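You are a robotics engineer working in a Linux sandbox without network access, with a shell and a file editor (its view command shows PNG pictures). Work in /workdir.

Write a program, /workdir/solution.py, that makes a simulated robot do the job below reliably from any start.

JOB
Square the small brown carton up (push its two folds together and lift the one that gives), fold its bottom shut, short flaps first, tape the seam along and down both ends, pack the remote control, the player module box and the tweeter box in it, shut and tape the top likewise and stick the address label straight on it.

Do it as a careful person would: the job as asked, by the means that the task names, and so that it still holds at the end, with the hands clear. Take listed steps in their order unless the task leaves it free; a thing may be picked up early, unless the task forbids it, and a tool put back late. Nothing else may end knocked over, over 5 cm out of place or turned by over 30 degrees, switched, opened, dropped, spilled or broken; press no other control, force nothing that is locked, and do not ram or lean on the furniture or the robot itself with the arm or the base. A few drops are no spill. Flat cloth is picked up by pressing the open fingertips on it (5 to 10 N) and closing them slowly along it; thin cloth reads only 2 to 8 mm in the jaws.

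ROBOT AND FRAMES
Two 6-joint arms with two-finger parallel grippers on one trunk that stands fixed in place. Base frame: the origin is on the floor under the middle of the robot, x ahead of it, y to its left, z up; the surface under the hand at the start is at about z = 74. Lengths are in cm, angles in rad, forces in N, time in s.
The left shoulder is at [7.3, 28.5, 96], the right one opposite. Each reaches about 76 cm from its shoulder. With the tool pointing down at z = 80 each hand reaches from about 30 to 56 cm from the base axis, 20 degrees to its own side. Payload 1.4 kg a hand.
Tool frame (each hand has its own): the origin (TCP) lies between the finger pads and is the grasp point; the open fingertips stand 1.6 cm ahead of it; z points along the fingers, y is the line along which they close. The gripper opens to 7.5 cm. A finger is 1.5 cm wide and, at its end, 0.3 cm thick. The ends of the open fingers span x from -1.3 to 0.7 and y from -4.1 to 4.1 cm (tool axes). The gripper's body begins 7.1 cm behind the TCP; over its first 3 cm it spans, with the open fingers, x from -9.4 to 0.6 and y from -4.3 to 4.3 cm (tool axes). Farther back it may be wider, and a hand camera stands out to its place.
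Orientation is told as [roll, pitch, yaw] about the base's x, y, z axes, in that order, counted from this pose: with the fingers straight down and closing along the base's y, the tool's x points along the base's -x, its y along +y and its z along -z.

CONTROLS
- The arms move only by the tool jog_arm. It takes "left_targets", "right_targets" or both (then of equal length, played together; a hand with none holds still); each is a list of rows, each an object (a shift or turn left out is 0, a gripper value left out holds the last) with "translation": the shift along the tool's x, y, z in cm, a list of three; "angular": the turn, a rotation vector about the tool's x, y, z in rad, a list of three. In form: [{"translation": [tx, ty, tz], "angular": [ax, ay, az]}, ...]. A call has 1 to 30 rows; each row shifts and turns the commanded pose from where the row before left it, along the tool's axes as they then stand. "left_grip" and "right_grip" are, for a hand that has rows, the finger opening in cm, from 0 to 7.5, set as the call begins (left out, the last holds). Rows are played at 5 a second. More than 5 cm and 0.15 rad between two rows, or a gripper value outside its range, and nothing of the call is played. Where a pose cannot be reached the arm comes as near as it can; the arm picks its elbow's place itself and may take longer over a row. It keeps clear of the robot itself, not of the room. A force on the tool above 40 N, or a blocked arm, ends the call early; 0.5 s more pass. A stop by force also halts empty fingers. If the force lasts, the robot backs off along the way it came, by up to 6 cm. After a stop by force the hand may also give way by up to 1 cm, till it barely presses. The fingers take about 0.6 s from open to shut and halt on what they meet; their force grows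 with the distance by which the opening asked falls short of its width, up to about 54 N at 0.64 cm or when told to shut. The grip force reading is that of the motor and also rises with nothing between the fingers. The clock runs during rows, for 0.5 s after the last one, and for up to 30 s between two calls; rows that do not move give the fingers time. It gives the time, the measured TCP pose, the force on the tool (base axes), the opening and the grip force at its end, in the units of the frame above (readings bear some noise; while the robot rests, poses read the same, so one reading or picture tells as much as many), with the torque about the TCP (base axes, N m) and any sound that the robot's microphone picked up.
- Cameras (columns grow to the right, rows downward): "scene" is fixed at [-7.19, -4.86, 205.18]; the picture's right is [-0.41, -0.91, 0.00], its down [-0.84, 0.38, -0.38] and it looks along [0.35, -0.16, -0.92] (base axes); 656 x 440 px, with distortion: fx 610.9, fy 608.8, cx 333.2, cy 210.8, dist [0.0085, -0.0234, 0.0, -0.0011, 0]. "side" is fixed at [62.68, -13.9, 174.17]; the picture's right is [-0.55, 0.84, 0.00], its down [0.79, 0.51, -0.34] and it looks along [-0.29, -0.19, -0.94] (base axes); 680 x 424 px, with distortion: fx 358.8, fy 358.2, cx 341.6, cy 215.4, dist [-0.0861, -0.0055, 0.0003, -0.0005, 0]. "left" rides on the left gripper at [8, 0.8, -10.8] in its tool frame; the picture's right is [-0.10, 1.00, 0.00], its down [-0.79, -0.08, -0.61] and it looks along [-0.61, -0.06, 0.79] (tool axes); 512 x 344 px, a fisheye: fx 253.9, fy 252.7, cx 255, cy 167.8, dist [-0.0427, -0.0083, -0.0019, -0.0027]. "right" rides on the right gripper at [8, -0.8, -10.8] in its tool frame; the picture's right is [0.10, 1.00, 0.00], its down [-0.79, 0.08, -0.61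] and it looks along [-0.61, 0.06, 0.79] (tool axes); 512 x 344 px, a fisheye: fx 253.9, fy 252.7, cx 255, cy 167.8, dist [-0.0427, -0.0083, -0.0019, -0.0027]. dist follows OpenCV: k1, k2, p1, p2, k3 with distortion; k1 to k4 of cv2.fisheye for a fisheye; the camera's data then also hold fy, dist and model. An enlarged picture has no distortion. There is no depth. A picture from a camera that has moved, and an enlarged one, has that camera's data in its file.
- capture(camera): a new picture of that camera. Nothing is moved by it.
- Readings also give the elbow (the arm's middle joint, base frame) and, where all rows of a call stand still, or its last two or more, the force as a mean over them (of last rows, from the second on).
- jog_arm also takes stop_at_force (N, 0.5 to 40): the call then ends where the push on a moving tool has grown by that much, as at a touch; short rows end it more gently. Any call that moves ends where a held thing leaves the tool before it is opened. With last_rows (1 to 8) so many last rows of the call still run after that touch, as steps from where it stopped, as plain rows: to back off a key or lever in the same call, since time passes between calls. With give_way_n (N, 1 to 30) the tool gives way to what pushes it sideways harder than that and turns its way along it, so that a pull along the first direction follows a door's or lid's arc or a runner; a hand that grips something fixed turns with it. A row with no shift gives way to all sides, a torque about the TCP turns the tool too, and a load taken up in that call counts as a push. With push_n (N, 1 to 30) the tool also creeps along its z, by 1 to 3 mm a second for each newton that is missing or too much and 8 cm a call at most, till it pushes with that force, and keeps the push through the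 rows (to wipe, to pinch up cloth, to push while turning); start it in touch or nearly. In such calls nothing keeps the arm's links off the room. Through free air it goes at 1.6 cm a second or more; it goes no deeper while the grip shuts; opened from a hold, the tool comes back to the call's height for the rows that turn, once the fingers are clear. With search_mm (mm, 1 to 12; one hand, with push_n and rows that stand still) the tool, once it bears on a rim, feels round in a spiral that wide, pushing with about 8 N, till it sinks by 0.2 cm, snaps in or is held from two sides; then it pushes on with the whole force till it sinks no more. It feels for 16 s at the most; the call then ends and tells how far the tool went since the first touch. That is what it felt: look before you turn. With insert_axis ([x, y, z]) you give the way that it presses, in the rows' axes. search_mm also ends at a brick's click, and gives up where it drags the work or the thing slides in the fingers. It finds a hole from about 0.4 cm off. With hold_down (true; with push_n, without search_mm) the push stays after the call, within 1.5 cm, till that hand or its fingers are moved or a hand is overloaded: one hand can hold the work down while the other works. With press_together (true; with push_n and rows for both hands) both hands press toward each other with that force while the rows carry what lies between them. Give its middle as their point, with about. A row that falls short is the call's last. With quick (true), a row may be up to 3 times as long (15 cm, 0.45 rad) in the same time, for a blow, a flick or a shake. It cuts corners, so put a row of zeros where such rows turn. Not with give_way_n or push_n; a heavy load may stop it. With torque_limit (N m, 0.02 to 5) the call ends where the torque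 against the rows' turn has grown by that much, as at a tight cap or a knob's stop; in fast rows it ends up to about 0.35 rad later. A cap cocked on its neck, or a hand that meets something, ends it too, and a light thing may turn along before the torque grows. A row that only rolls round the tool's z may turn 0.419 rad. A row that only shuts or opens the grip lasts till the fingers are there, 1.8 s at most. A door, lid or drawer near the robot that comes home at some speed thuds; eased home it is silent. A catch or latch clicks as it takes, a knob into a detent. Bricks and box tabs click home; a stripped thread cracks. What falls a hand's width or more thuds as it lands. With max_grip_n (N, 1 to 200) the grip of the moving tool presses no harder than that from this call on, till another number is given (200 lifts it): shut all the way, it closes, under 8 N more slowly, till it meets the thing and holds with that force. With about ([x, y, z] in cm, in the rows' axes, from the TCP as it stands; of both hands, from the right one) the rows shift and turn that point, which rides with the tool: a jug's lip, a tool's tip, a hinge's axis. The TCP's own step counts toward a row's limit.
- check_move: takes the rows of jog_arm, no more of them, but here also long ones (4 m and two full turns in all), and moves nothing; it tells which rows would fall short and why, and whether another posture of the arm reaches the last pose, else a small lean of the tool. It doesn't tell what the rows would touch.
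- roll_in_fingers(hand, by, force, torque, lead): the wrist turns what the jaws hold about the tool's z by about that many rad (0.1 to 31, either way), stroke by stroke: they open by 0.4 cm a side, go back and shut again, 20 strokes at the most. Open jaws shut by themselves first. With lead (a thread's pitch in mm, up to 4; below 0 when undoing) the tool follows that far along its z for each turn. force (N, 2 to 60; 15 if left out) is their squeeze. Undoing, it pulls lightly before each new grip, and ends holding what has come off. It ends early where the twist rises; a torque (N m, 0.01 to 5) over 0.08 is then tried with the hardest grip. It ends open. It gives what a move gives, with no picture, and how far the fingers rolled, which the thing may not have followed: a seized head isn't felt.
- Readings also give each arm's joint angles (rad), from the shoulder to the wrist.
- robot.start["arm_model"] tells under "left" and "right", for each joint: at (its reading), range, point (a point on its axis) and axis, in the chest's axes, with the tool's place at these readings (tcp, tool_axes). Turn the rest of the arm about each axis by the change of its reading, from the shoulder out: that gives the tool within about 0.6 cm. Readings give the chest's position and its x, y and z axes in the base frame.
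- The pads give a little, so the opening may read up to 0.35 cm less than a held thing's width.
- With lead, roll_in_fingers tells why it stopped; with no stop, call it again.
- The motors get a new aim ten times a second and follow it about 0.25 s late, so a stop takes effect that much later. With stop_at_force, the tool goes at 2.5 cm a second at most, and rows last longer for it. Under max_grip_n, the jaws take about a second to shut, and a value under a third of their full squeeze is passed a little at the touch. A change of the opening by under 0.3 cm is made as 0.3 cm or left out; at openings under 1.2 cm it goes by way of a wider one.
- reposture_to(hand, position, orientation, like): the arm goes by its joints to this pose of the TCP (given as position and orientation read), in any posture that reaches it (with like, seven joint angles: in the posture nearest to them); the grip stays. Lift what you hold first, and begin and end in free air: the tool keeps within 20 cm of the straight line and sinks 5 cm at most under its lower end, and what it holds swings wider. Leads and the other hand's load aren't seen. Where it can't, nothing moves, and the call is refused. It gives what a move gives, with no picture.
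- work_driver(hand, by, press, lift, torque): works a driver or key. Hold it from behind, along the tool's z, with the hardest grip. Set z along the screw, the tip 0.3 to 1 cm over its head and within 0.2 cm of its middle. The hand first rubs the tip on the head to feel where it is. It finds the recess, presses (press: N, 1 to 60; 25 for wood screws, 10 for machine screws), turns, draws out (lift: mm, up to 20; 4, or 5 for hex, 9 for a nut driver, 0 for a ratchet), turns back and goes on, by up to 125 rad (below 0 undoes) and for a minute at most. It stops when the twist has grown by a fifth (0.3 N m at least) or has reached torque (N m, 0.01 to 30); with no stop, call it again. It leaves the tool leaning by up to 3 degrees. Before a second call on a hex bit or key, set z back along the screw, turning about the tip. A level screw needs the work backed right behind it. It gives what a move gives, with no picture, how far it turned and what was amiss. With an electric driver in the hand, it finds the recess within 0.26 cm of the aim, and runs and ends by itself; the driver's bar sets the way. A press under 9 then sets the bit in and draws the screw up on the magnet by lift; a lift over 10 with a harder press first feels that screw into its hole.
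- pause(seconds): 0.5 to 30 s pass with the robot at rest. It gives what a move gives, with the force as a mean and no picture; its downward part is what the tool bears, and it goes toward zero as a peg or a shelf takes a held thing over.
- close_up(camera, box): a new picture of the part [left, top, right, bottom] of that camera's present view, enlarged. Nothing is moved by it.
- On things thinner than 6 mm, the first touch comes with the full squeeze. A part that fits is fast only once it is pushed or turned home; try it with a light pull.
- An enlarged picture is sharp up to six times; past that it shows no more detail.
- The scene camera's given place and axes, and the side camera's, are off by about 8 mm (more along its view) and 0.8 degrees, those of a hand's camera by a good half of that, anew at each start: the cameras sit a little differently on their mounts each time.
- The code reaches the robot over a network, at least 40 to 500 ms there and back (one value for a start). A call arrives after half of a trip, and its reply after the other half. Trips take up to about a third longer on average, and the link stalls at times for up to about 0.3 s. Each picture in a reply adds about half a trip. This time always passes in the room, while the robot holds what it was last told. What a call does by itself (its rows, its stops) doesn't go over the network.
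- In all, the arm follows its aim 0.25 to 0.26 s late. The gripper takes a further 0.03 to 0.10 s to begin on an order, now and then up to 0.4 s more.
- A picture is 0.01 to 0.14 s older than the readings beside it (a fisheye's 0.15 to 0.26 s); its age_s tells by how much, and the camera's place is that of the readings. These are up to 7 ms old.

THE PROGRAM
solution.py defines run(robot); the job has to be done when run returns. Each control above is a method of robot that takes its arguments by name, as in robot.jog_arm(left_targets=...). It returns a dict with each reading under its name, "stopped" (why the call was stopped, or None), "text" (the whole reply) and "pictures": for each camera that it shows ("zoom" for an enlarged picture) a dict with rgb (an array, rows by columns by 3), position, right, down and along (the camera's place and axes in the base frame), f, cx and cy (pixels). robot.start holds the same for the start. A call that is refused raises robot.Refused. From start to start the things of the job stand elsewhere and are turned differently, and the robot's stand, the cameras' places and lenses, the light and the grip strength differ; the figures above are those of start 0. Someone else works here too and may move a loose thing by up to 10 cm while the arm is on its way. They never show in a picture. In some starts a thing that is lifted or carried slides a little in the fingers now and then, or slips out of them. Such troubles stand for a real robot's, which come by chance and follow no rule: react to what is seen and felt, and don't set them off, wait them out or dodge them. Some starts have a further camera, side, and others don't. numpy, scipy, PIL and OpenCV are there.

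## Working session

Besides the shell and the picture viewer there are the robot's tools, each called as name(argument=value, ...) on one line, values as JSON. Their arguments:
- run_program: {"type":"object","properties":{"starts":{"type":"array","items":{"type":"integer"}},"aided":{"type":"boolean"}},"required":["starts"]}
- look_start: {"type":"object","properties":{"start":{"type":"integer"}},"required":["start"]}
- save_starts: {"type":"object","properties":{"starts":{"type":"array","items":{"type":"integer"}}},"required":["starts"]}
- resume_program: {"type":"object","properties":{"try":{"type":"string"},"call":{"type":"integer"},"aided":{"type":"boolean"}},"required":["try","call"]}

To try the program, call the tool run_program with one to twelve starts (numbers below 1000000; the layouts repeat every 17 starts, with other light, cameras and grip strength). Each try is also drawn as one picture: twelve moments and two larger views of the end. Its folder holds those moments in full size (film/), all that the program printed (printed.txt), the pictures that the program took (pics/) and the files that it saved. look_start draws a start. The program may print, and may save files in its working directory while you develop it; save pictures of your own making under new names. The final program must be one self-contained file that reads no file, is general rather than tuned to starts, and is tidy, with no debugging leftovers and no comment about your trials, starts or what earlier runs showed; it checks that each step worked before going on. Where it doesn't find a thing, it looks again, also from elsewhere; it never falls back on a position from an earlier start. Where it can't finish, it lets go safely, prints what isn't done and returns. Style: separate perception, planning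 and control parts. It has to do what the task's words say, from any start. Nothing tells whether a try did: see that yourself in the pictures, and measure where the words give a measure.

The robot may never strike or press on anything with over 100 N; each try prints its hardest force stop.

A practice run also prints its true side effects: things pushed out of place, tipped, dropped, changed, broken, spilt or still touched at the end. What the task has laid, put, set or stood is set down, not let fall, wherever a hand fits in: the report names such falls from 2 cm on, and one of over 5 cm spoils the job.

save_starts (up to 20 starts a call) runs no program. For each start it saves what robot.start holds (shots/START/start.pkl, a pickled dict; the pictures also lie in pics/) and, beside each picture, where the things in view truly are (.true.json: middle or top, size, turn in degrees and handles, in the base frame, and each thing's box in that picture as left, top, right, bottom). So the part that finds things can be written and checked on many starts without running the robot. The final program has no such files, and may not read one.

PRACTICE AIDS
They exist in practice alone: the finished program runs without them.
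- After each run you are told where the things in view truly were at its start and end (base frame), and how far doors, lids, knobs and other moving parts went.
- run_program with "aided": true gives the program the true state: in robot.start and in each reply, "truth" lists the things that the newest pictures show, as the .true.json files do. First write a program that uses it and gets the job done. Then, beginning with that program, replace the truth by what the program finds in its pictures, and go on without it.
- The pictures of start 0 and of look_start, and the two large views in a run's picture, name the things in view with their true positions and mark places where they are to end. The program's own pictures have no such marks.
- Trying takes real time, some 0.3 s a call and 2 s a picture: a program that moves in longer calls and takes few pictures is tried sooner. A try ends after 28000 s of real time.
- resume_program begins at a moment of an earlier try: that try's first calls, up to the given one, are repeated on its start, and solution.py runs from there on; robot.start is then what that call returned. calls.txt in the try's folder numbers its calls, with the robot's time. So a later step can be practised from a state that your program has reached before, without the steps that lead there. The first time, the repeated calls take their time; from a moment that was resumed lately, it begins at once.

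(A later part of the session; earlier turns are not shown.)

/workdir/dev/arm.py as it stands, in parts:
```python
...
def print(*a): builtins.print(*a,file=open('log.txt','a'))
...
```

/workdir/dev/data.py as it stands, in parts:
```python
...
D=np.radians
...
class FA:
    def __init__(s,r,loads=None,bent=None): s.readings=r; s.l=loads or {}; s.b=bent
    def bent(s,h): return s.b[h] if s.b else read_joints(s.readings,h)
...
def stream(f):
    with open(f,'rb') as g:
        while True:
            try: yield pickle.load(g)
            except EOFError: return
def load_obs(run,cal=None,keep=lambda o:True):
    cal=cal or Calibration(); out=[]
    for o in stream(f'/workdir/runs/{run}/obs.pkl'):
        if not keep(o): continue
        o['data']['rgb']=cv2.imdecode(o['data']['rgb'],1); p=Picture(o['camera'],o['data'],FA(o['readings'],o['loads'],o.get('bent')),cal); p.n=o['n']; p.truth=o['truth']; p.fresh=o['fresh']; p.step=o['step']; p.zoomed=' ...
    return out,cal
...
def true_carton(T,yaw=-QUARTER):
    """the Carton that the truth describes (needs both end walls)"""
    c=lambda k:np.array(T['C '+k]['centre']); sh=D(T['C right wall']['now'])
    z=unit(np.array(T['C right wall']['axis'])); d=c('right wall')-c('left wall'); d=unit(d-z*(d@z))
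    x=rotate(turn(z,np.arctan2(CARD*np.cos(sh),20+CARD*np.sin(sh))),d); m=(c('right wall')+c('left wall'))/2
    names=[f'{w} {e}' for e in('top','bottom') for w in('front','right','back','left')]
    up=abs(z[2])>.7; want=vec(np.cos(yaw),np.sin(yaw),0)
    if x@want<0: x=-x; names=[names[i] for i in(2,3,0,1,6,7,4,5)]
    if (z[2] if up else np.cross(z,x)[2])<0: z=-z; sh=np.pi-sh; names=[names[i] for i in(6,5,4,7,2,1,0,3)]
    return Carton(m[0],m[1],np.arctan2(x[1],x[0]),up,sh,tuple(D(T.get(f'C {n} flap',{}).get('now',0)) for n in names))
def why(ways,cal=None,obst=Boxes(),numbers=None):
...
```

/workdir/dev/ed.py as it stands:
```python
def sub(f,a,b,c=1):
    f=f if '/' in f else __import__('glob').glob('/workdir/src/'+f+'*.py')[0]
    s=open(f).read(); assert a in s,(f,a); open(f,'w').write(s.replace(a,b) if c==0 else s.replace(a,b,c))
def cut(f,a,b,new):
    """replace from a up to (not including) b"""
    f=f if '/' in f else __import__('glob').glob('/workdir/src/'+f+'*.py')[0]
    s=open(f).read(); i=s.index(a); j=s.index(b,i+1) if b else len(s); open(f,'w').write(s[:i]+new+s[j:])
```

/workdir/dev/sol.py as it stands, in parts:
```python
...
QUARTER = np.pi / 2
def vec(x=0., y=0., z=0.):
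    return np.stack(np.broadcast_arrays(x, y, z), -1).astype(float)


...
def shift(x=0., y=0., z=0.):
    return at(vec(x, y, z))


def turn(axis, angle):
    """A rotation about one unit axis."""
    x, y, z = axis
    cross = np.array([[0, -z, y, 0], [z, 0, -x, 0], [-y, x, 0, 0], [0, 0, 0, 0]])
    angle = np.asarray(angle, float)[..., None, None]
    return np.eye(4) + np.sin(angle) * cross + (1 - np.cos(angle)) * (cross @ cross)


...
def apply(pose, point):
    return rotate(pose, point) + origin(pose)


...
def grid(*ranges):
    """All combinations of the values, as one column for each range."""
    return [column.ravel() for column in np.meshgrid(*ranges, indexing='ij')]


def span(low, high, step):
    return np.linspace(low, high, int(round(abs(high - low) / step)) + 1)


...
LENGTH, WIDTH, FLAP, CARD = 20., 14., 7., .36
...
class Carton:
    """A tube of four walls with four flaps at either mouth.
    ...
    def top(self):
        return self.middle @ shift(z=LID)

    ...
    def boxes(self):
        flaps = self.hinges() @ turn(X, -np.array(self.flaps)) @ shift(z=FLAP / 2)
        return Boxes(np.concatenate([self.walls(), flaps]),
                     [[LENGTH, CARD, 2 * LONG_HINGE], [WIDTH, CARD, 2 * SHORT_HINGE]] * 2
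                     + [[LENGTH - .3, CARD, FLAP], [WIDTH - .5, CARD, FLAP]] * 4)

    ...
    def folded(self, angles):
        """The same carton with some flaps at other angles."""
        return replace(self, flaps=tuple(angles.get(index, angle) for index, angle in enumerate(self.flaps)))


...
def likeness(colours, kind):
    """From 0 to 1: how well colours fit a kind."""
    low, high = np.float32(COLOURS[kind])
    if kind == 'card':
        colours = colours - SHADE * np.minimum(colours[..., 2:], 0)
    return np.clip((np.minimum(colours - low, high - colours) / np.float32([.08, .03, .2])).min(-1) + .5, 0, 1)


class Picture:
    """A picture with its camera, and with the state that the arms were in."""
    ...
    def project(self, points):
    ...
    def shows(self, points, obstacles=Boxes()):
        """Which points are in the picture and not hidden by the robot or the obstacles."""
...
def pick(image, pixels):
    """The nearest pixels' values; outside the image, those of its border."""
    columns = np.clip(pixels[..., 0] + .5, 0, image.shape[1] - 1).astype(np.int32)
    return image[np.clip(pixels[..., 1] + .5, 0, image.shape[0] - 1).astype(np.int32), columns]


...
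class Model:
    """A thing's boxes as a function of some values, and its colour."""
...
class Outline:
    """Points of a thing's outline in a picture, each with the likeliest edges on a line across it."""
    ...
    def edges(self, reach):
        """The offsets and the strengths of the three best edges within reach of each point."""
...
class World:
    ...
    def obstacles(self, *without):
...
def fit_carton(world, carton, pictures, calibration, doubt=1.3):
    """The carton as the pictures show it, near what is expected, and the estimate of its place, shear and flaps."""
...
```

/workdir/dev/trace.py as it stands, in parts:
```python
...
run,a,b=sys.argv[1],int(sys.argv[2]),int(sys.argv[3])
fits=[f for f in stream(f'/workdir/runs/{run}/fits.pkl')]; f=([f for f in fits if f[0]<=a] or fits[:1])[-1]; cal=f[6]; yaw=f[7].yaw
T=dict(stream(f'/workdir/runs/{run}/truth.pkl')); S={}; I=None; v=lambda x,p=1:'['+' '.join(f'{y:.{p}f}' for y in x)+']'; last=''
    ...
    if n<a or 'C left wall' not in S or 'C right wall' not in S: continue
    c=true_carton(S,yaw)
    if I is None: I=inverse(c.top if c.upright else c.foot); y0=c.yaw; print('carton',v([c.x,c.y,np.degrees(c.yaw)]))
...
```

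```bash
cd /workdir; cat src/d1_planning.py src/d3_places.py src/g3_carton.py
```

```text
# =============================================================================
# Planning: hand postures, and clear ways between them
# =============================================================================

AMPLE = 3.
# The nearer a part of the finger is to its tip, the closer it may come to things.
FINGER_SLACK = np.repeat([9, 3, 1.7, 1.7, .7, .7, .5, .3], 2)
CLOSE_SLACK = np.r_[FINGER_SLACK + 1.7, [2.] * 9]
NO_SLACK = np.zeros(0)
JOINT_LEVERS = np.array([40., 40, 35, 30, 30, 25])


class Trouble(Exception):
    """Something cannot be done, or did not go as planned."""


@dataclass
class Aim:
    """A tool pose, and the force and torque that the tool is to exert there."""
    pose: np.ndarray
    wrench: np.ndarray = field(default_factory=lambda: np.zeros(6))


def pushing(pose, force, point=TIP):
    return Aim(pose, wrench_at(pose, point, force))


def as_aims(way):
    return [aim if isinstance(aim, Aim) else Aim(aim) for aim in way]


class Ways:
    """Alternative ways for a hand to do something, as named stages of stacked aims or bare poses.

    Besides the room, the arm has to avoid some parts of the thing that it works on.
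    The swept points are those that this thing passes through.
    """

    def __init__(self, opening, liking, avoid=Boxes(), swept=None, load=None, slack=FINGER_SLACK, **stages):
        self.opening, self.avoid, self.swept, self.load, self.slack = opening, avoid, swept, load, slack
        self.stages = {name: as_aims(way) for name, way in stages.items()}
        self.poses = np.stack(np.broadcast_arrays(*(aim.pose for way in self.stages.values() for aim in way)), 1)
        self.liking = np.broadcast_to(liking, len(self.poses))

    def stage(self, name, number):
        count = len(self.poses)
        return [Aim(np.broadcast_to(aim.pose, (count, 4, 4))[number], np.broadcast_to(aim.wrench, (count, 6))[number])
                for aim in self.stages[name]]


def chosen(ways, numbers):
    """For each stage of the ways with these numbers, each hand's aims."""
    return {name: {hand: ways[hand].stage(name, number) for hand, number in numbers.items()}
            for name in next(iter(ways.values())).stages}


def clearances(balls, obstacles, others=None, slack=NO_SLACK):
    """How far each ball of an arm stays from the table, the robot, the obstacles and other balls."""
    gaps = (obstacles + TRUNK + TABLE).gap(balls[..., :3]) - balls[..., 3]
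    if others is not None:
        gaps = np.minimum(gaps, ball_gaps(balls, others))
    gaps[..., :len(slack)] += slack
    gaps[..., UPPER_ARM] += [0, 3, 9]
    loose = np.r_[:HAND_BALLS, UPPER_ARM.stop:balls.shape[-2]]
    gaps[..., loose] = np.minimum(gaps[..., loose], ball_gaps(balls[..., loose, :], balls[..., UPPER_ARM, :]) + 1)
    return gaps


def rate(arm, ways, obstacles, others):
    """The ways within reach, best first: their numbers, their least room and the arm's balls."""
    joints, room = arm.solve(ways.poses)
    room = np.minimum(room.min(1), AMPLE)
    if ways.swept is not None:
        room = np.minimum(room, (obstacles + TRUNK).gap(ways.swept).min(-1))
    numbers = np.argsort(-worth(room) - ways.liking)[:np.clip(np.sum(room > -.5), 10, 300)]
    balls = arm.balls(joints[numbers], ways.opening, ways.load)
    room = np.minimum(room[numbers], clearances(balls, obstacles + ways.avoid, others, ways.slack).min((1, 2)))
    order = np.argsort(-worth(room) - ways.liking[numbers])[:16]
    return numbers[order], room[order], balls[order]


def worth(room):
    """Room is worth the more the scarcer it is."""
    return room + 4 * np.minimum(room, .7)


def choose(calibration, ways, obstacles, others=None):
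    """The number of the best way for each hand, and the least room that these leave."""
    rated = {hand: rate(calibration.arm(hand), options, obstacles, others) for hand, options in ways.items()}
    if len(rated) == 1:
        (hand, (numbers, room, _)), = rated.items()
        return {hand: numbers[0]}, room[0]
    (left, left_room, left_balls), (right, right_room, right_balls) = rated[LEFT], rated[RIGHT]
    gaps = ball_gaps(left_balls[:, None], right_balls[None])
    gaps[..., :len(FINGER_SLACK)] += np.minimum(FINGER_SLACK, 1.5)
    room = np.minimum(np.minimum(left_room[:, None], right_room), gaps.min((2, 3)) - .5)
    i, j = peak(worth(room) + ways[LEFT].liking[left, None] + ways[RIGHT].liking[right])
    return {LEFT: left[i], RIGHT: right[j]}, room[i, j]


def stride(first, last):
    """About how far an arm's parts move between two sets of joint angles."""
    return norm((last - first) * JOINT_LEVERS)


def detours(arm, first, last):
    """Joint angles to pass through where the straight way is blocked."""
    ends = arm.pose(np.array([first, last]))
    up, back = grid([0, 4, 9, 15, 22], [0, 5, 10])
    raised, room = arm.solve((shift(z=up) @ ends[:, None] @ shift(z=-back)).reshape(-1, 4, 4))
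    chance = np.random.default_rng(0)
    between = first + chance.random((110, 1)) * (last - first)
    between += [0, -.25, -.1, 0, 0, 0] + chance.normal(size=(110, 6)) * np.linspace(.15, .7, 110)[:, None]
    return np.clip(np.concatenate([raised[room > -7], between]), JOINT_LOW + .08, JOINT_HIGH - .08)


def route(arm, first, last, opening, load, obstacles, others):
    """The corners of a clear way from one set of joint angles to another, or None."""
    def gaps(joints):
        return clearances(arm.balls(joints, opening, load), obstacles, others)

    def clear(joints, margin):
        eased = end_gaps + (.1 * stride(ends, joints[:, None]) - .5)[..., None]
        return np.all(gaps(joints) > np.minimum(eased.min(1), margin), 1)

    def passable(a, b, margin):
        return clear(np.linspace(a, b, int(stride(a, b) / 2) + 3), margin).all()

    ends = np.array([first, last])
    end_gaps = gaps(ends)
    if passable(first, last, 2.5):
        return ends
    for margin in (2.5, 1.2):
        nodes = np.concatenate([ends, detours(arm, first, last)])
        nodes = nodes[clear(nodes, margin)]
        costs = stride(nodes[:, None], nodes) + 6
        proven = set()
        for _ in range(400):
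            before = dijkstra(costs, indices=1, return_predecessors=True)[1]
            if before[0] < 0:
                break
            way = [0]
            while way[-1] != 1:
                way.append(before[way[-1]])
            for a, b in set(zip(way, way[1:])) - proven:
                if not passable(nodes[a], nodes[b], margin):
                    costs[a, b] = costs[b, a] = 0
                    break
                proven.add((a, b))
            else:
                return nodes[way]
    return None


def viewing(target, ranges, slopes, bearings, rolls):
    """Tool poses that hold the hand's camera on a target, from all these places."""
    far, slope, bearing, roll = grid(ranges, slopes, bearings, rolls)
    return (at(target) @ posture(bearing, QUARTER - slope) @ shift(z=-far) @ turn(Z, roll)
            @ turn(Y, -np.arcsin(GAZE[0])) @ at(-Calibration.LENS))


def in_step(routes):
    """The routes with corners added, so that all take equally many steps."""
    lengths = {hand: np.r_[0, np.cumsum(stride(way[:-1], way[1:]) + 1e-6)] for hand, way in routes.items()}
    shares = np.unique(np.concatenate([length / length[-1] for length in lengths.values()]))
    return {hand: np.transpose([np.interp(shares * lengths[hand][-1], lengths[hand], angles) for angles in way.T])
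            for hand, way in routes.items()}


# =============================================================================
# Planning: where on the table to work
# =============================================================================

SHUT = (QUARTER,) * 4
OPEN = (0.,) * 4
ENOUGH = 2.2
LAID_DOWN = shift(y=3)
# The strokes that turn the carton end for end: the angle reached, and the walls that are pinched.
HALF_TURN = (.87, 0), (2.27, -1), (np.pi, -2)


def best_place(calibration, candidates, likings, plans, obstacles, enough=ENOUGH):
    """The candidate with the best sum of its liking and of the least room that the plans for it leave."""
    best = -np.inf, None, None
    for number in np.argsort(-likings)[:400]:
        room = enough
        for ways in plans(candidates[number]):
            if worth(room) + likings[number] <= best[0]:
                break
            room = min(room, choose(calibration, ways, obstacles)[1])
        if worth(room) + likings[number] > best[0]:
            best = worth(room) + likings[number], candidates[number], room
    if best[1] is None or best[2] < -1.5:
        raise Trouble('there is no place with enough room')
    return best[1]


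def work_zone(spot):
    """The part of the table that the carton and the hands need at the work spot."""
    return standing(spot @ shift(y=1), vec(33, 29, 20))


def squaring_zone(carton, goal):
    zone = standing(goal, vec(44, 10, 20))
    for foot in blend(carton.foot, goal, [.33, .67, 1]):
        zone += standing(foot, vec(35, 24.5, 20))
    return zone


def in_the_way(world, zone):
    return [name for name in GOODS if name in world.places and zone.gap(bulk(name, world.places[name]).rim_points()).min() < .1]


def work_spot(calibration, world):
    """Where both hands can turn, shut and tape the carton."""
    def plans(spot):
        upended = Carton(*planar(spot), upright=True, flaps=SHUT + OPEN)
        yield tipping(upended, spot @ LAID_DOWN)
        yield raising(upended.rolled().placed(spot @ LAID_DOWN), spot)
        for shut in (replace(upended, flaps=SHUT + SHUT), upended):
            yield taping(shut)
            yield creasing(shut.folded({NEAR: 0}))
            yield tucking(shut.folded(dict(enumerate(OPEN))))
            yield closing_far(shut.folded({FAR: 0}))
            yield sliding(shut, spot @ turn(Z, .8), 0)

    x, y, yaw = grid(span(28, 44, 2), span(-24, 0, 2), np.radians(span(-105, -80, 5)))
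    spots, obstacles = on_table(x, y, yaw), world.obstacles('carton', *GOODS)
    rims = apply(spots[:, None], ring(12.5, 13, vec()) + Z)
    inset = world.inset(rims).min(1)
    fits = (inset > 0) & (obstacles.gap(rims).min(1) > 1)
    likings = .2 * np.minimum(inset, 5) - .04 * abs(x - 39) - .02 * abs(y + 12) - 2 * abs(yaw + 1.62)
    likings = likings[fits] - [.3 * len(in_the_way(world, work_zone(spot))) for spot in spots[fits]]
    return best_place(calibration, spots[fits], likings, plans, obstacles)


def squaring_spot(calibration, world, spot):
    """Where the flat carton is to lie so that both its folds are in reach, and the work spot is near."""
    carton = world.carton

    def plans(goal):
        yield squeezing(carton.placed(goal))
        yield raising(replace(carton, shear=QUARTER).placed(goal @ shift(-WIDTH / 2)), spot)
        yield bending(replace(carton, shear=.6).placed(goal @ shift(-1.2)))

    along, across, yaw = grid(span(-8, 14, 2), span(-6, 8, 2), np.radians(span(-40, 10, 10)))
    goals, obstacles = spot @ turn(Z, yaw) @ shift(along, across), world.obstacles('carton', *GOODS)
    rims = np.array([passing(carton.boxes().rim_points(), carton.foot, blend(carton.foot, goal, [1, .67, .33])) for goal in goals])
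    fits = (world.inset(rims).min(1) > -3) & (obstacles.gap(rims).min(1) > 1)
    likings = -.04 * np.hypot(along - 7, across) - 1.2 * abs(yaw)
    likings = likings[fits] - [.3 * len(in_the_way(world, squaring_zone(carton, goal) + work_zone(spot))) for goal in goals[fits]]
    return best_place(calibration, goals[fits], likings, plans, obstacles)


def siding(calibration, world, name, zone, taker):
    """A hand that can move a thing out of a zone, and a place for it; with a taker, one for that hand to grasp it at."""
    place, size, obstacles = world.places[name], GOODS[name][0], world.obstacles(name)
    rooms = {hand: choose(calibration, carrying(hand, name, place, place), obstacles)[1] for hand in HANDS}
    hands = [hand for hand in HANDS if rooms[hand] >= min(max(rooms.values()), 1)]

    def plans(choice):
        if taker:
            yield grasping(choice[1], taker, name)
        yield carrying(choice[0], name, place, choice[1])

    step = 2 if taker else 3
    goals = on_table(*grid(span(21, 69, step), span(-54, 42, step), span(0, 2.6, .52)))
    rims = apply(goals[:, None], patch(*size[:2])[::5] + Z)
    room = np.minimum(np.minimum((obstacles + TRUNK).gap(rims), world.inset(rims) + .5), zone.gap(rims) + 1.5).min(1)
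    if taker:
        room[calibration.arm(taker).solve(goals[:, None] @ goods_grip(name, symmetries(name)))[1].max(1) < .5] = 0
    goals, room = goals[room > 2], room[room > 2]
    likings = np.concatenate([.5 * np.minimum(room, 5) - .01 * distance(place, goals)[0]
                              - .1 * abs(norm((origin(goals) - SHOULDER[hand])[:, :2]) - 40) for hand in hands])
    return best_place(calibration, list(product(hands, goals)), likings, plans, obstacles, min(max(rooms.values()), ENOUGH))


def gun_stand(calibration, world, zone):
    """Where the gun can lie, near its place, so that the hand can take it the way that taping needs."""
    place = world.places[GUN]

    def plans(goal):
        yield taking_gun(goal)
        yield shifting_gun(place, goal)

    x, y, yaw = grid(span(-8, 16, 4), span(-16, 4, 4), span(-2, 2, .25))
    goals = shift(x, y) @ place @ at(HUB) @ turn(Z, yaw) @ at(-HUB)
    rims, obstacles = passing(bulk(GUN, place).rim_points(), place, [goals]), world.obstacles(GUN)
    fits = np.minimum((obstacles + zone + TRUNK).gap(rims), world.inset(rims)).min(1) > 1
    likings = -.04 * np.hypot(x, y) - .4 * abs(yaw) - .5 * (np.hypot(x, y) + abs(yaw) > 0)
    return best_place(calibration, goals[fits], likings[fits], plans, obstacles)


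def label_hold(calibration, world):
    """Which hand is to take the label and how, and the half of the lid for it."""
    def plans(choice):
        yield peeling(world.places['label'], *choice[0])
        yield labelling(world.carton, *choice[0], choice[1])

    choices = list(product(product(HANDS, (-QUARTER, QUARTER), span(-.6, .6, .2)), (-1, 1)))
    likings = np.array([-3 * abs(skew) for (_, _, skew), _ in choices])
    return best_place(calibration, choices, likings, plans, world.obstacles('label'))


# =============================================================================
# The job: squaring the carton up and turning it
# =============================================================================

FLAP_GRIP, CREASE_GRIP = 20, 30


def make_room(work):
    """Choose where to work, move aside the goods that lie there, and slide the flat carton into reach."""
    arms, world = work.arms, work.world
    work.spot = work_spot(work.calibration, world)
    goal = squaring_spot(work.calibration, world, work.spot)
    zone = squaring_zone(world.carton, goal) + work_zone(work.spot)
    for _ in range(8):
        crowding = in_the_way(world, zone)
        apart, turned = distance(world.carton.foot, goal)
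        if crowding:
            set_aside(work, min(crowding, key=lambda name: norm(origin(world.places[name]) - SHOULDER[LEFT])), zone)
            continue
        if apart < 2.5 and turned < .12:
            return
        halfway = at(origin(blend(world.carton.foot, goal, .6))) @ attitude(world.carton.foot)
        stages = work.approach('carton', lambda carton: dragging(carton, goal), lambda carton: dragging(carton, halfway, [RIGHT]))
        for name in GOODS:
            work.glance(name)
        if not in_the_way(world, zone):
            work.play(stages, press=.4, drag=.4, leave=.6)
            world.carton = world.carton.placed(goal if LEFT in stages['drag'] else halfway)
            work.look('carton')
    raise Trouble('the flat carton does not come to its place')


def square_up(work):
    world = work.world

    def sheared(shear):
        return replace(world.carton, shear=shear).placed(lower_wall(world.carton) @ shift(WIDTH / 2 * np.cos(shear)))

    for attempt in range(10):
        if abs(world.carton.shear - QUARTER) < .06:
            return
        if world.carton.shear < .3:
            stages = work.approach('carton', partial(squeezing, higher=(0, .12, -.12)[attempt % 3]))
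            work.play(stages, lower=.5, pinch=.25, squeeze=.5)
            if attempt:
                work.play(stages, strain=.5)
            work.play(stages, lift=.25, leave=.4)
            work.judge(sheared(.5), sheared(FLAT))
        else:
            stages = work.approach('carton', bending)
            work.play(stages, lower=.5, push=.35, clear=.8, bend=.35)
            time.sleep(3)
            work.play(stages, leave=.35)
            work.judge(sheared(1.5), world.carton)
    raise Trouble('the carton does not stay square')


def stand_up(work):
    """Turn the lying carton by a quarter, its near mouth going up, onto the work spot."""
    arms, world = work.arms, work.world
    for _ in range(3):
        stages = work.approach('carton', lambda carton: raising(carton, work.spot))
        work.play(stages, reach=.5)
        arms.grip({LEFT: 0}, FLAP_GRIP)
        work.play(stages, swing=.6)
        arms.grip({LEFT: 1.6})
        work.play(stages, settle=.3, leave=.6)
        if not work.judge(world.carton.rolled().placed(work.spot), world.carton):
            return
    raise Trouble('the carton does not stand up')


def true_up(work):
    """Make the upright tube square again, since handling lets it spring back."""
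    arms, world = work.arms, work.world
    for _ in range(3):
        stages = work.approach('carton', lambda carton: truing(carton, work.spot))
        work.play(stages, lower=.6)
        arms.grip(dict.fromkeys(HANDS, 0), FLAP_GRIP)
        work.play(stages, twist=.3)
        arms.grip(dict.fromkeys(HANDS, 3))
        work.play(stages, leave=.7)
        work.judge(replace(world.carton, shear=QUARTER).placed(work.spot), world.carton)
        if abs(world.carton.shear - QUARTER) < .07:
            return
    raise Trouble('the carton does not stand square')


def slide(work, goal, quarters=0):
    stages = work.approach('carton', lambda carton: sliding(carton, goal, quarters))
    work.play(stages, pinch=.4, slide=.45, leave=.6)
    work.judge(work.world.carton.placed(goal), work.world.carton)


def centre(work):
    """Slide the upright carton back onto the work spot, if it has strayed."""
    apart, turned = distance(work.world.carton.foot, work.spot)
    if apart > 2.5 or turned > .12:
        slide(work, work.spot)


def turn_about(work):
    """Turn the shut carton end for end, in strokes."""
    world = work.world
    for _ in range(7):
        turned = wrap(world.carton.yaw - heading(work.spot) - QUARTER) + QUARTER
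        strokes = [stroke for stroke in HALF_TURN if stroke[0] > turned + .3]
        if not strokes:
            world.carton = replace(world.carton, yaw=wrap(world.carton.yaw + np.pi))
            return
        slide(work, work.spot @ turn(Z, strokes[0][0]), strokes[0][1])
    raise Trouble('the carton does not turn')


def lay_down(work):
    """Turn the upright carton by a quarter, its near side going up."""
    world, goal = work.world, work.spot @ LAID_DOWN
    for _ in range(3):
        stages = work.approach('carton', lambda carton: tipping(carton, goal))
        work.play(stages, pinch=.3, swing=.5, lower=.3, leave=.4)
        if not work.judge(world.carton.rolled().placed(goal), world.carton):
            return
    raise Trouble('the carton does not lie down')
```

```bash
cd /workdir; cat src/c3_fit.py; sed -n '/^class Boxes/,$p' src/a_geometry.py; grep -n "^def \|^[A-Z_, ]* = " src/a_geometry.py | cut -d: -f2- | tr '\n' ';'; cat dev/ed.py dev/dry.sh dev/fake.py
```

```text
# =============================================================================
# Perception: fitting the outline of a thing to pictures
# =============================================================================

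ERRORS = len(Calibration.DOUBT)
HAND_SHAKE, FIXED_SHAKE = np.array([.12] * 3 + [.004] * 3), np.array([.08] * 3 + [.0003] * 3)
EDGE_NOISE = 2.5
COLOUR_STEP = np.float32([.12, .03, .16])


@dataclass
class Model:
    """A thing's boxes as a function of some values, and its colour."""
    boxes: callable
    colour: str
    inner_edges: float = 0.


@dataclass
class Estimate:
    """The calibration's errors followed by a thing's values, with their joint certainty.

    The support is the share of the outline in view that was found in the pictures.
    """
    mean: np.ndarray
    certainty: np.ndarray
    support: float = 0.
    edges: int = 0

    @staticmethod
    def guess(calibration, values, doubt):
        return Estimate(np.r_[calibration.surveyed, values],
                        block_diag(calibration.certainty, np.diag(np.asarray(doubt, float) ** -2)))

    @property
    def values(self):
        return self.mean[ERRORS:]

    @property
    def errors(self):
        return self.mean[:ERRORS]


def leading(certainty, count):
    """The certainty of the first values alone."""
    return np.linalg.inv(np.linalg.inv(certainty)[:count, :count])


def contours(boxes, eye):
    """Points on the edges that bound the boxes as seen from the eye: their box, their place in it, the way out."""
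    found = []
    for number, (size, seen_from) in enumerate(zip(boxes.sizes, apply(inverse(boxes.poses), eye))):
        for axis in np.flatnonzero(size > 1.5):
            along, one, two = np.roll(np.eye(3), -axis, 0)
            count = int(size[axis] ** .8 * 1.4)
            for faces in product((one, -one), (two, -two)):
                corner = sum(faces) * size / 2
                if ((seen_from - corner) @ faces[0] > 0) != ((seen_from - corner) @ faces[1] > 0):
                    out = (seen_from - corner) @ one * two - (seen_from - corner) @ two * one
                    found += [(number, corner + along * size[axis] * ((step + .5) / count - .5), out * (out @ sum(faces)), along)
                              for step in range(count)]
    numbers, places, outward, along = map(np.array, zip(*found))
    return numbers, places, rotate(boxes.poses[numbers], unit(outward)), rotate(boxes.poses[numbers], along)


class Outline:
    """Points of a thing's outline in a picture, each with the likeliest edges on a line across it."""

    def __init__(self, picture, model, boxes, obstacles):
        self.picture, self.colour = picture, model.colour
        eye = origin(picture.pose)
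        numbers, places, outward, along = contours(boxes, eye)
        points = apply(boxes.poses[numbers], places)
        outer = ~boxes.hide(eye, eye + 3 * (points + .04 * outward - eye)) & ~boxes.hide(eye, eye + 3 * (points + .7 * outward - eye))
        weights = np.where(outer, 1., model.inner_edges)
        used = (weights > 0) & picture.shows(points + .04 * outward + .05 * unit(eye - points), obstacles + boxes)
        self.numbers, self.places, self.outer, self.weights = numbers[used], places[used], outer[used], weights[used]
        self.pixels = picture.project(points[used])
        self.normals = unit(picture.project((points + .1 * along)[used]) - self.pixels)[:, ::-1] * [1, -1]
        self.normals *= np.sign((self.normals * (picture.project((points + .1 * outward)[used]) - self.pixels)).sum(1))[:, None]

    def offsets(self, cameras, poses):
        """How far out, in pixels, the points come to lie for other poses of the camera or of the boxes."""
        points = apply((self.picture.pose @ inverse(cameras))[..., None, :, :], apply(poses[..., self.numbers, :, :], self.places))
        return ((self.picture.project(points) - self.pixels) * self.normals).sum(-1)

    def edges(self, reach):
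        """The offsets and the strengths of the three best edges within reach of each point."""
        lines = self.pixels[:, None] + np.arange(-reach - 4, reach + 5)[:, None] * self.normals[:, None]
        aside = self.normals[:, None, ::-1] * [2, -2]
        colours = sum(cv2.remap(self.picture.colours, np.float32(lines + side * aside), None, cv2.INTER_LINEAR)
                      for side in (-1, 0, 1)) / 3
        step = norm((colours[:, 2:-4] - colours[:, 4:-2]) / COLOUR_STEP)
        before, step, after = step[:, :-2], step[:, 1:-1], step[:, 2:]
        alike = likeness((colours[:, :-2] + colours[:, 1:-1] + colours[:, 2:]) / 3, self.colour)
        strengths = (alike[:, :-6] * (1 - np.where(self.outer, .85, 0)[:, None] * alike[:, 6:]) * step ** 2 / (step ** 2 + .3)
                     * (step > np.maximum(before, after)) * pick(self.picture.valid, lines[:, 4:-4]))
        offsets = np.arange(-reach, reach + 1) + np.clip((after - before) / (4 * step - 2 * before - 2 * after + 1e-9), -.5, .5)
        best = np.argsort(-strengths, 1)[:, :3]
        return np.take_along_axis(offsets, best, 1), np.take_along_axis(strengths, best, 1) * self.weights[:, None]


def align(slopes, offsets, strengths, centre, certainty, blur):
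    """The change of the unknowns that best lays the points on their edges, its certainty, and each point's support."""
    def nearest(changes, width, some=slice(None)):
        misses = offsets[some] - (changes @ slopes[some].T)[..., None]
        supports = strengths[some] * np.exp(-np.float32(misses / width) ** 2 / 2)
        best = supports.argmax(-1)[..., None]
        return np.take_along_axis(misses, best, -1)[..., 0], np.take_along_axis(supports, best, -1)[..., 0]

    def merit(changes, width, skip=1):
        strain = ((changes - centre) @ certainty * (changes - centre)).sum(1)
        return nearest(changes, width, slice(None, None, skip))[1].sum(1) * skip - .5 * strain

    changes = np.zeros((1, len(centre)))
    if blur > 3:
        spread = np.linalg.cholesky(np.linalg.inv(certainty))
        _, effects, ways = np.linalg.svd(slopes @ spread, full_matrices=False)
        ways = ways[effects > effects[0] / 7] @ spread.T
        trials = centre + 1.2 * np.random.default_rng(0).normal(size=(1500, len(ways))) @ ways
        changes = np.vstack([changes, trials[np.argsort(-merit(trials, blur, len(slopes) // 200 + 1))[:10]]])
    for width in np.geomspace(blur, 1.5, 7):
        misses, supports = nearest(changes, width)
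        weighted = np.swapaxes(slopes * supports[..., None], 1, 2) / EDGE_NOISE ** 2
        gained = certainty + weighted @ slopes
        pull = weighted @ misses[..., None] + ((centre - changes) @ certainty)[..., None]
        changes = changes + np.linalg.solve(gained, pull)[..., 0]
    best = np.argmax(merit(changes, 2.))
    return changes[best], gained[best], nearest(changes[best], 2.)[1]


def fit(model, pictures, prior, obstacles=Boxes(), start=None):
    """Improve an estimate by pictures. Without a start that is close already, search as far as its doubt goes."""
    known = len(prior.mean)
    shakes = np.concatenate([HAND_SHAKE if picture.camera in HANDS else FIXED_SHAKE for picture in pictures])
    centre, certainty = np.r_[prior.mean, 0 * shakes], block_diag(prior.certainty, np.diag(shakes ** -2))
    unknowns = np.r_[prior.mean if start is None else start, 0 * shakes]
    for sweep in range(3):
        values, nudge = unknowns[ERRORS:known], 1e-4
        boxes = model.boxes(*values)
        nudged = np.array([model.boxes(*other).poses for other in values + nudge * np.eye(len(values))])
        found, blur = [], 2.5
        for number, picture in enumerate(pictures):
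            shake = known + 6 * number + np.arange(6)
            picture.place(Calibration(unknowns[:ERRORS]), unknowns[shake])
            outline = Outline(picture, model, boxes, obstacles)
            if len(outline.pixels) < 5:
                continue
            columns = np.r_[Calibration.PART[picture.camera], shake]
            cameras = np.array([Calibration(other[:ERRORS]).camera_pose(picture) @ twist(other[shake])
                                for other in unknowns + nudge * np.eye(len(unknowns))[columns]])
            slopes = np.zeros((len(outline.pixels), len(unknowns)))
            slopes[:, columns] = outline.offsets(cameras, boxes.poses).T / nudge
            slopes[:, ERRORS:known] = outline.offsets(picture.pose, nudged).T / nudge
            reach = 7
            if sweep == 0 and start is None:
                doubt = np.sqrt((slopes @ np.linalg.inv(certainty) * slopes).sum(1).mean())
                reach, blur = int(np.clip(3.5 * doubt, 7, 70)), max(blur, min(doubt / 3, 6))
            found.append((slopes, *outline.edges(reach), outline.outer))
        if not found:
            return replace(prior, support=0., edges=0)
        slopes, offsets, strengths, outer = map(np.concatenate, zip(*found))
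        change, gained, supports = align(slopes, offsets, strengths, centre - unknowns, certainty, blur)
        unknowns = unknowns + change
    return Estimate(unknowns[:known], leading(gained, known), supports[outer].sum() / (outer.sum() + 3), outer.sum())


def find_mount(calibration, pictures):
    """Learn how a hand's camera sits from where its pictures show the tips of the open fingers."""
    picture, hand = pictures[0], pictures[0].camera
    tips = vec(.68, [-3.9, 3.9], 1.6)

    def expected(errors):
        trial = Calibration(errors)
        tool = trial.arm(hand).pose(picture.joints[hand])
        return picture.project(apply(picture.pose @ inverse(trial.camera_pose(picture)) @ tool, tips))

    red = cv2.GaussianBlur(np.percentile([picture.rgb[..., 0] for picture in pictures], 70, axis=0), (0, 0), .7)
    pixels, seen = expected(calibration.errors), []
    for column, row in pixels.astype(int):
        window = red[row - 25:row + 45, column - 30:column + 30]
        parts = ndimage.label(window < (np.percentile(window[-10:], 20) + np.median(window[:30])) / 2)[0]
        rows, columns = np.nonzero(parts == np.argmax(np.bincount(parts[-1], minlength=2)[1:]) + 1)
        if len(rows) < 100 or rows[0] == 0:
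            return
        seen.append([column - 30 + columns[rows < rows[0] + 2].mean(), row - 25.5 + rows[0]])
    slopes = np.array([(expected(errors) - pixels).ravel() for errors in calibration.errors + 1e-4 * np.eye(ERRORS)]) / 1e-4
    calibration.certainty = calibration.certainty + slopes @ slopes.T
    change = np.linalg.solve(calibration.certainty, slopes @ (seen - pixels).ravel())
    calibration.errors = calibration.surveyed = calibration.errors + change
class Boxes:
    """A set of cuboids, given by the poses of their middles and their sizes."""

    def __init__(self, poses=(), sizes=()):
        self.poses = np.reshape(poses, (-1, 4, 4))
        self.sizes = np.reshape(sizes, (-1, 3)).astype(float)

    def __add__(self, other):
        return Boxes(np.concatenate([self.poses, other.poses]), np.concatenate([self.sizes, other.sizes]))

    def without(self, *numbers):
        return Boxes(np.delete(self.poses, numbers, 0), np.delete(self.sizes, numbers, 0))

    def rim_points(self):
        """Points along the upper and lower edges of the boxes."""
        steps = vec(*grid(span(-.5, .5, .25), span(-.5, .5, .5), [-.5, .5]))
        return apply(self.poses[:, None], self.sizes[:, None] * steps).reshape(-1, 3)

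    def gap(self, points):
        """The distance of points from the nearest box, negative inside it."""
        flat = np.ascontiguousarray(np.reshape(points, (-1, 3)).T, np.float32)
        nearest = np.full(flat.shape[1], 99, np.float32)
        for back, size in zip(np.float32(inverse(self.poses)), np.float32(self.sizes)):
            beyond = np.abs(back[:3, :3] @ flat + back[:3, 3:]) - size[:, None] / 2
            gap = np.sqrt((np.maximum(beyond, 0) ** 2).sum(0)) + np.minimum(beyond.max(0), 0)
            nearest = np.minimum(nearest, gap)
        return nearest.reshape(np.shape(points)[:-1])

    def hide(self, eye, points):
        """Which points lie behind a box, seen from the eye."""
        hidden = np.zeros(len(points), bool)
        for back, size in zip(inverse(self.poses), self.sizes):
            start = apply(back, eye)
            way = back[:3, :3] @ (points - eye).T + 1e-9
            near, far = (-size / 2 - start)[:, None] / way, (size / 2 - start)[:, None] / way
            enter, leave = np.minimum(near, far).max(0), np.maximum(near, far).min(0)
            hidden |= (enter < leave) & (enter < 1) & (leave > 0)
        return hidden
X, Y, Z = np.eye(3);QUARTER = np.pi / 2;def vec(x=0., y=0., z=0.):;def norm(v):;def unit(v):;def wrap(angle, period=2 * np.pi):;def at(point):;def shift(x=0., y=0., z=0.):;def turn(axis, angle):;def twist(six):;def rotation_vector(pose):;def origin(pose):;def heading(pose):;def rotate(pose, vector):;def apply(pose, point):;def inverse(pose):;def attitude(pose):;def blend(first, last, share):;def distance(first, last):;def grid(*ranges):;def span(low, high, step):;def sub(f,a,b,c=1):
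    f=f if '/' in f else __import__('glob').glob('/workdir/src/'+f+'*.py')[0]
    s=open(f).read(); assert a in s,(f,a); open(f,'w').write(s.replace(a,b) if c==0 else s.replace(a,b,c))
def cut(f,a,b,new):
    """replace from a up to (not including) b"""
    f=f if '/' in f else __import__('glob').glob('/workdir/src/'+f+'*.py')[0]
    s=open(f).read(); i=s.index(a); j=s.index(b,i+1) if b else len(s); open(f,'w').write(s[:i]+new+s[j:])
#!/bin/bash
cd /workdir; python3 dev/build.py && python3 dev/fake.py ${@:-0} 2>&1 | egrep -v "^[0-9]+ (F |fit|see)" | tail -${N:-4} | cut -c1-200
"""kinematic dry run"""
import sys,os,runpy; sys.path.insert(0,'/workdir/dev')
from harness import *
class Fake:
    class Refused(Exception): pass
    def __init__(s,n):
        s.start=pickle.load(open(f'/workdir/shots/{n}/start.pkl','rb')); s.start['truth']=list(pickle.load(open('/workdir/tmp/M.pkl','rb'))[n%17].values())
        s.r={k:v for k,v in s.start.items() if k!='pictures'}; s.r['stopped']=None; s.r['text']=''
        s.T={h:read_pose(s.r,h) for h in HANDS}
    def jog_arm(s,**k):
        for h in s.T:
            rows=k.get(h+'_targets',[]); assert len(rows)<=30
            for r in rows:
                assert np.linalg.norm(r['translation'])<=5 and np.linalg.norm(r['angular'])<=.15,r
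                s.T[h]=s.T[h]@twist(np.r_[r['translation'],r['angular']])
            if h+'_grip' in k: assert rows and 0<=k[h+'_grip']<=7.5; s.r[h+'_grip_width']=k[h+'_grip']
            s.r[h+'_position']=list(origin(s.T[h])); s.r[h+'_orientation']=list(Rotation.from_matrix((s.T[h]@inverse(posture()))[:3,:3]).as_euler('xyz'))
        s.r['clock']+=.8+.2*max(len(k.get(h+'_targets',[])) for h in HANDS)
        return dict(s.r)
    def capture(s,camera): s.r['clock']+=.45; return {'pictures':{camera:s.start['pictures'][camera]},'stopped':None}
    def close_up(s,camera,box): s.r['clock']+=.45; return {'pictures':{'zoom':s.start['pictures'][camera]},'stopped':None}
if __name__=='__main__':
    os.makedirs('/workdir/tmp/dry',exist_ok=True); os.chdir('/workdir/tmp/dry'); os.system('rm -f *.pkl')
    G.keep=False; G.out=sys.stdout; G.dry=True; time.sleep=lambda s:None
    W=pickle.load(open('/workdir/tmp/worlds.pkl','rb'))
    import harness
    def _survey(w): w.world.__dict__.update(W[G.start%17].__dict__); w.gun_home=w.world.places[GUN]; G.troubles=0
    harness.survey=sol.survey=_survey; Work.glance=lambda s,n:True; sol.fit_held=lambda n,held,*a:held
    def _judge(s,*o,**k): s.world.carton=replace(o[0],shear=1.55) if o[0].shear>1.4 else o[0]; return 0
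    Work.judge=_judge; harness.report=lambda *a:0; Eyes.watch=lambda *a:[]; Eyes.take=lambda *a:[]
    _grip=Arms.grip; _ap=Work.approach
    def ap(s,name,*a,**k): G.name=name; return _ap(s,name,*a,**k)
    def grip(s,o,force=200):
        _grip(s,{h:v or (GOODS[G.name][0][1] if G.name in GOODS else 2.2 if G.name=='tape gun' else .2) for h,v in o.items()},force); s.sounds+=['heard: rip','heard: snap']
    Arms.grip=grip; Work.approach=ap
    g=runpy.run_path('/workdir/solution.py')
    for n in sys.argv[1:]: print('--',n); G.n=0; G.start=int(n); g['run'](Fake(int(n)))
```

```bash
cd /workdir; python3 - <<'E'
import sys; sys.path.insert(0,'dev')
from ed import *
cut('/workdir/dev/data.py',"    return Carton(m[0],m[1],np.arctan2(x[1],x[0]),up,sh,","def why",'''    y=np.cross(z,x); fl=[0.]*8
    for k,t in T.items():
        if k.endswith('flap'):
            p=np.array(t['pivot'])-m; a,b=p@x/10,p@y/7
            fl[4*int(p@z<0)+((1 if a>0 else 3) if abs(a)>abs(b) else (2 if b>0 else 0))]=D(t['now'])
    return Carton(m[0],m[1],np.arctan2(x[1],x[0]),up,sh,tuple(fl))
''')
sub('/workdir/dev/trace.py',"c=true_carton(S,yaw)","c=true_carton(T[n] if fresh else S,yaw)")
E
cat > tmp/fl.py <<'E'
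import sys; sys.path.insert(0,'/workdir/dev')
from data import *
np.set_printoptions(precision=0)
def score(world,c,ps,base):
    m=Model(None,'card',1.); B=c.boxes(); tot=0
    for p in ps:
        o=Outline(p,m,B,world.obstacles('carton'))
        if len(o.pixels)<5: continue
        f,s=o.edges(6); tot+=((s*np.exp(-f**2/12)).max(1)-base).sum()
    return tot
for run in sys.argv[1:]:
    F=list(stream(f'/workdir/runs/{run}/fits.pkl')); best={}
    for f in F:
        if f[7].upright and f[8]>.42 and f[8]>best.get(f[0],[0]*9)[8]: best[f[0]]=f
    O={o['n']:o for o in stream(f'/workdir/runs/{run}/obs.pkl')}
    for n,f in best.items():
        if not all(k in O for k in f[2]): continue
        cal,world=f[6],f[5]; ps=[]
        for k in f[2]:
            o=O[k]; d=dict(o['data']); d['rgb']=cv2.imdecode(d['rgb'],1); ps.append(Picture(o['camera'],d,FA(o['readings'],o['loads'],o.get('bent')),cal))
        cal.__dict__.setdefault('surveyed',cal.errors)
        T=true_carton({k:t for k,t in o['truth'].items()},f[7].yaw)
        c,e=fit_carton(world,f[3],ps,cal,f[4]); t=time.time(); mg=[]
        for flap in (0,2,1,3):
            A=span(-.2,1.6,.1); S=np.array([score(world,c.folded({flap:a}),ps,.25) for a in A]); k=S.argmax(); c=c.folded({flap:A[k]}); mg.append(S[k]-S[abs(A-A[k])>.35].max())
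        print(n,''.join(p.camera[:2] for p in ps),np.degrees(T.flaps[:4]),np.degrees(c.flaps[:4]),np.array(mg)[[0,2,1,3]],'%.1fs'%(time.time()-t))
E
ls runs | grep "05[67]"; python3 tmp/fl.py 057_start13 062_start13
```

```text
056_start13
057_start13
153 leriscsi [-1.  1. -1. -0.] [0. 0. 0. 0.] [42. 50. 48. 32.] 1.9s
165 leriscsi [ -1.  62.  -1. 110.] [ 0. 63.  0. 92.] [66.  7. 45.  2.] 1.9s
173 leriscsi [ -1. 100.  -1.  95.] [ 0. 92.  0. 92.] [33.  6. 21. 13.] 1.8s
186 leriscsi [26. 82. -2. 84.] [23. 86.  0. 86.] [30. 20. 34.  8.] 1.8s
203 leriscsi [27. 90. 90. 90.] [29. 86. 86. 86.] [32. 10. 30. 18.] 1.8s
218 leriscsi [90. 90. 90. 90.] [92. 92. 86. 86.] [25. 15. 27.  1.] 1.8s
318 leriscsi [90. 90. 90. 90.] [86. 92. 86. 86.] [23. 12. 33.  9.] 1.9s
325 leriscsi [90. 90. 90. 90.] [86. 86. 86. 92.] [11. 16. 26. 20.] 1.9s
345 lescsi [90. 90. 90. 90.] [80. 34. 74. 34.] [7. 2. 5. 0.] 1.3s
366 leriscsi [90. 90. 90. 90.] [92. 80. 86. 80.] [12.  6.  3.  7.] 1.9s
392 leriscsi [ 0.  0.  0. -0.] [0. 0. 0. 0.] [46. 33. 44. 45.] 1.8s
467 leriscsi [ 0.  0.  0. -0.] [0. 0. 0. 0.] [65. 14. 28. 25.] 1.9s
519 leriscsi [ 0. 34. -1.  2.] [ 0. 34.  0.  0.] [45. 14. 27. 18.] 1.8s
524 leriscsi [ 0. 34. -1.  2.] [ 0. 34.  0.  0.] [60. 22. 25. 14.] 1.8s
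532 leriscsi [ 0. 50. -2.  1.] [ 0. 52.  0.  0.] [37. 27. 47. 32.] 1.8s
537 leriscsi [ 0. 45. -2.  1.] [ 0. 46.  0.  0.] [48. 20. 23. 34.] 1.8s
548 leriscsi [ 0. 45. -2.  1.] [ 0. 46.  0.  0.] [35. 12. 27. 37.] 1.9s
630 leriscsi [ 0. 45. -2.  1.] [ 0. 46.  0.  0.] [17. 26. 51. 12.] 1.8s
645 leriscsi [ -2.  45.  -1. -19.] [  0.  46.   0. -11.] [30. 25. 37.  3.] 1.8s
653 leriscsi [ -2.  45.  -1. -19.] [  0.  46.   0. -11.] [47. 23. 43. 24.] 1.9s
665 leriscsi [ -2.  45.  -1. -14.] [  0.  46.   0. -11.] [41. 13. 43. 17.] 1.9s
673 leriscsi [ -2.  42.  -2. -14.] [ 0. 40.  0.  0.] [20. 13. 19. 17.] 1.9s
688 leriscsi [-1. 42.  1.  2.] [ 0. 40.  0.  6.] [18. 20. 32.  6.] 1.9s
693 leriscsi [-1. 42.  1.  2.] [ 0. 40.  0.  0.] [23. 25. 27.  5.] 1.8s
```

```bash
cd /workdir; grep -n "def patch" -A14 src/c2_search.py; cat > tmp/tp.py <<'E'
import sys; sys.path.insert(0,'/workdir/dev')
from data import *
run='062_start13'
F=list(stream(f'/workdir/runs/{run}/fits.pkl'))
def get(n):
    near=min(abs(f[0]-n) for f in F); f=max([f for f in F if n in f[2]] or [f for f in F if abs(f[0]-n)==near],key=lambda f:f[8])
    return load_obs(run,f[6],lambda o:o['n']==n)[0][0],f[7]
e=LENGTH/2+CARD
for n in (315,316,317,318,363,364,365,366):
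    p,c=get(n); out=[]
    for P in [*(c.top@shift(-e)@turn(Y,-QUARTER)@shift([-4.5,-1.5])),*(c.top@shift([-8.8,-3,3,8.8])),*(c.top@shift(e)@turn(Y,QUARTER)@shift([1.5,4.5]))]:
        cols=[]
        for ys in ([-1.2,-.7,.7,1.2],[-4.8,-4,4,4.8]):
            W=apply(P,vec(*grid([-.5,0,.5],ys),.1)); s=p.shows(W,c.boxes())
            cols.append(np.median(pick(p.colours,p.project(W[s])),0) if s.sum()>5 else np.full(3,np.nan))
        d=cols[0]-cols[1]; out.append('-' if np.isnan(d[0]) else '%.2f/%.2f'%(d[0],d[1]))
    print(n,p.camera[:2],*out)
for n in (465,466,476,477,478,517,518,530,531,639,640,643,644):
    p,c=get(n); W=apply(c.foot,vec(*grid(span(-9,9,.5),span(-6,6,.5)),3)); s=p.shows(W,c.boxes()); col=pick(p.colours,p.project(W[s]))
    if s.any(): print(n,p.camera[:2],s.sum()/4,[round(float(likeness(col,k).sum()/4),1) for k in('grey','dark','green','blue')],np.percentile(col[:,0],[5,20,50]),np.percentile(col[:,2],[5,50]))
E
python3 tmp/tp.py
```

```text
67:def patch(length, width, middle=vec()):
68-    """Points that fill a rectangle."""
69-    return vec(*grid(span(.25, length - .25, .5) - length / 2, span(.25, width - .25, .5) - width / 2)) + middle
70-
71-
72-def rim(length, width, middle=vec(), breadth=2.):
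73-    """Points that surround a rectangle."""
74-    points = patch(length + 2 * breadth, width + 2 * breadth)
75-    return points[np.any(np.abs(points[:, :2]) > [length / 2 + .3, width / 2 + .3], 1)] + middle
76-
77-
78-def ring(inner, outer, middle):
79-    points = patch(2 * outer, 2 * outer)
80-    return points[(norm(points) > inner) & (norm(points) < outer)] + middle * [1, 1, 0]
81-
315 le 0.17/-0.00 - - - - - - -
316 ri - - 0.29/0.05 0.23/0.02 0.38/0.10 -0.00/0.00 0.00/-0.00 0.01/0.00
317 sc 0.05/0.03 0.05/0.04 0.06/-0.02 -0.00/-0.04 0.11/-0.00 -0.00/-0.01 - -
318 si - - 0.53/0.17 - - - - 0.02/0.00
363 le - 0.18/0.01 - - - - - -
364 ri - - - - - - - -
365 sc 0.19/0.06 0.20/0.05 0.10/-0.01 0.04/-0.03 0.05/-0.03 0.00/-0.00 - -
366 si - - - - - - - -
465 ri 94.25 [1.6, 1.4, 0.0, 0.0] [0.06 0.08 0.1 ] [-1.67 -0.78]
466 sc 69.5 [0.0, 0.0, 0.0, 0.0] [0.06 0.08 0.1 ] [-1.2  -0.66]
476 ri 208.25 [29.9, 38.3, 0.0, 0.0] [-0.39 -0.2   0.07] [-1.43 -0.85]
477 sc 1.5 [0.0, 0.0, 0.0, 0.0] [-0.04 -0.04 -0.02] [-0.39 -0.31]
478 si 2.0 [0.0, 0.0, 0.0, 0.0] [0.1  0.1  0.11] [-0.32 -0.29]
517 ri 62.0 [4.5, 5.5, 1.0, 0.0] [-0.37 -0.03  0.08] [-1.89 -1.  ]
518 sc 36.5 [1.2, 1.4, 0.0, 0.0] [-0.23  0.07  0.11] [-1.4  -0.97]
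530 ri 25.0 [0.0, 0.0, 0.0, 0.0] [0.06 0.07 0.07] [-0.07  0.04]
531 sc 225.0 [6.2, 5.9, 44.0, 0.0] [-0.42 -0.33  0.07] [-1.71 -0.67]
639 ri 147.25 [25.8, 32.1, 33.2, 24.8] [-1.43 -0.54 -0.4 ] [-1.52 -0.98]
640 sc 16.25 [0.0, 0.0, 6.6, 0.0] [-0.52 -0.39 -0.32] [-2.02 -1.47]
643 ri 147.25 [23.3, 31.8, 32.2, 24.7] [-1.45 -0.54 -0.39] [-1.58 -1.03]
644 sc 16.25 [0.0, 0.0, 5.9, 0.0] [-0.49 -0.43 -0.32] [-2.14 -1.5 ]
```

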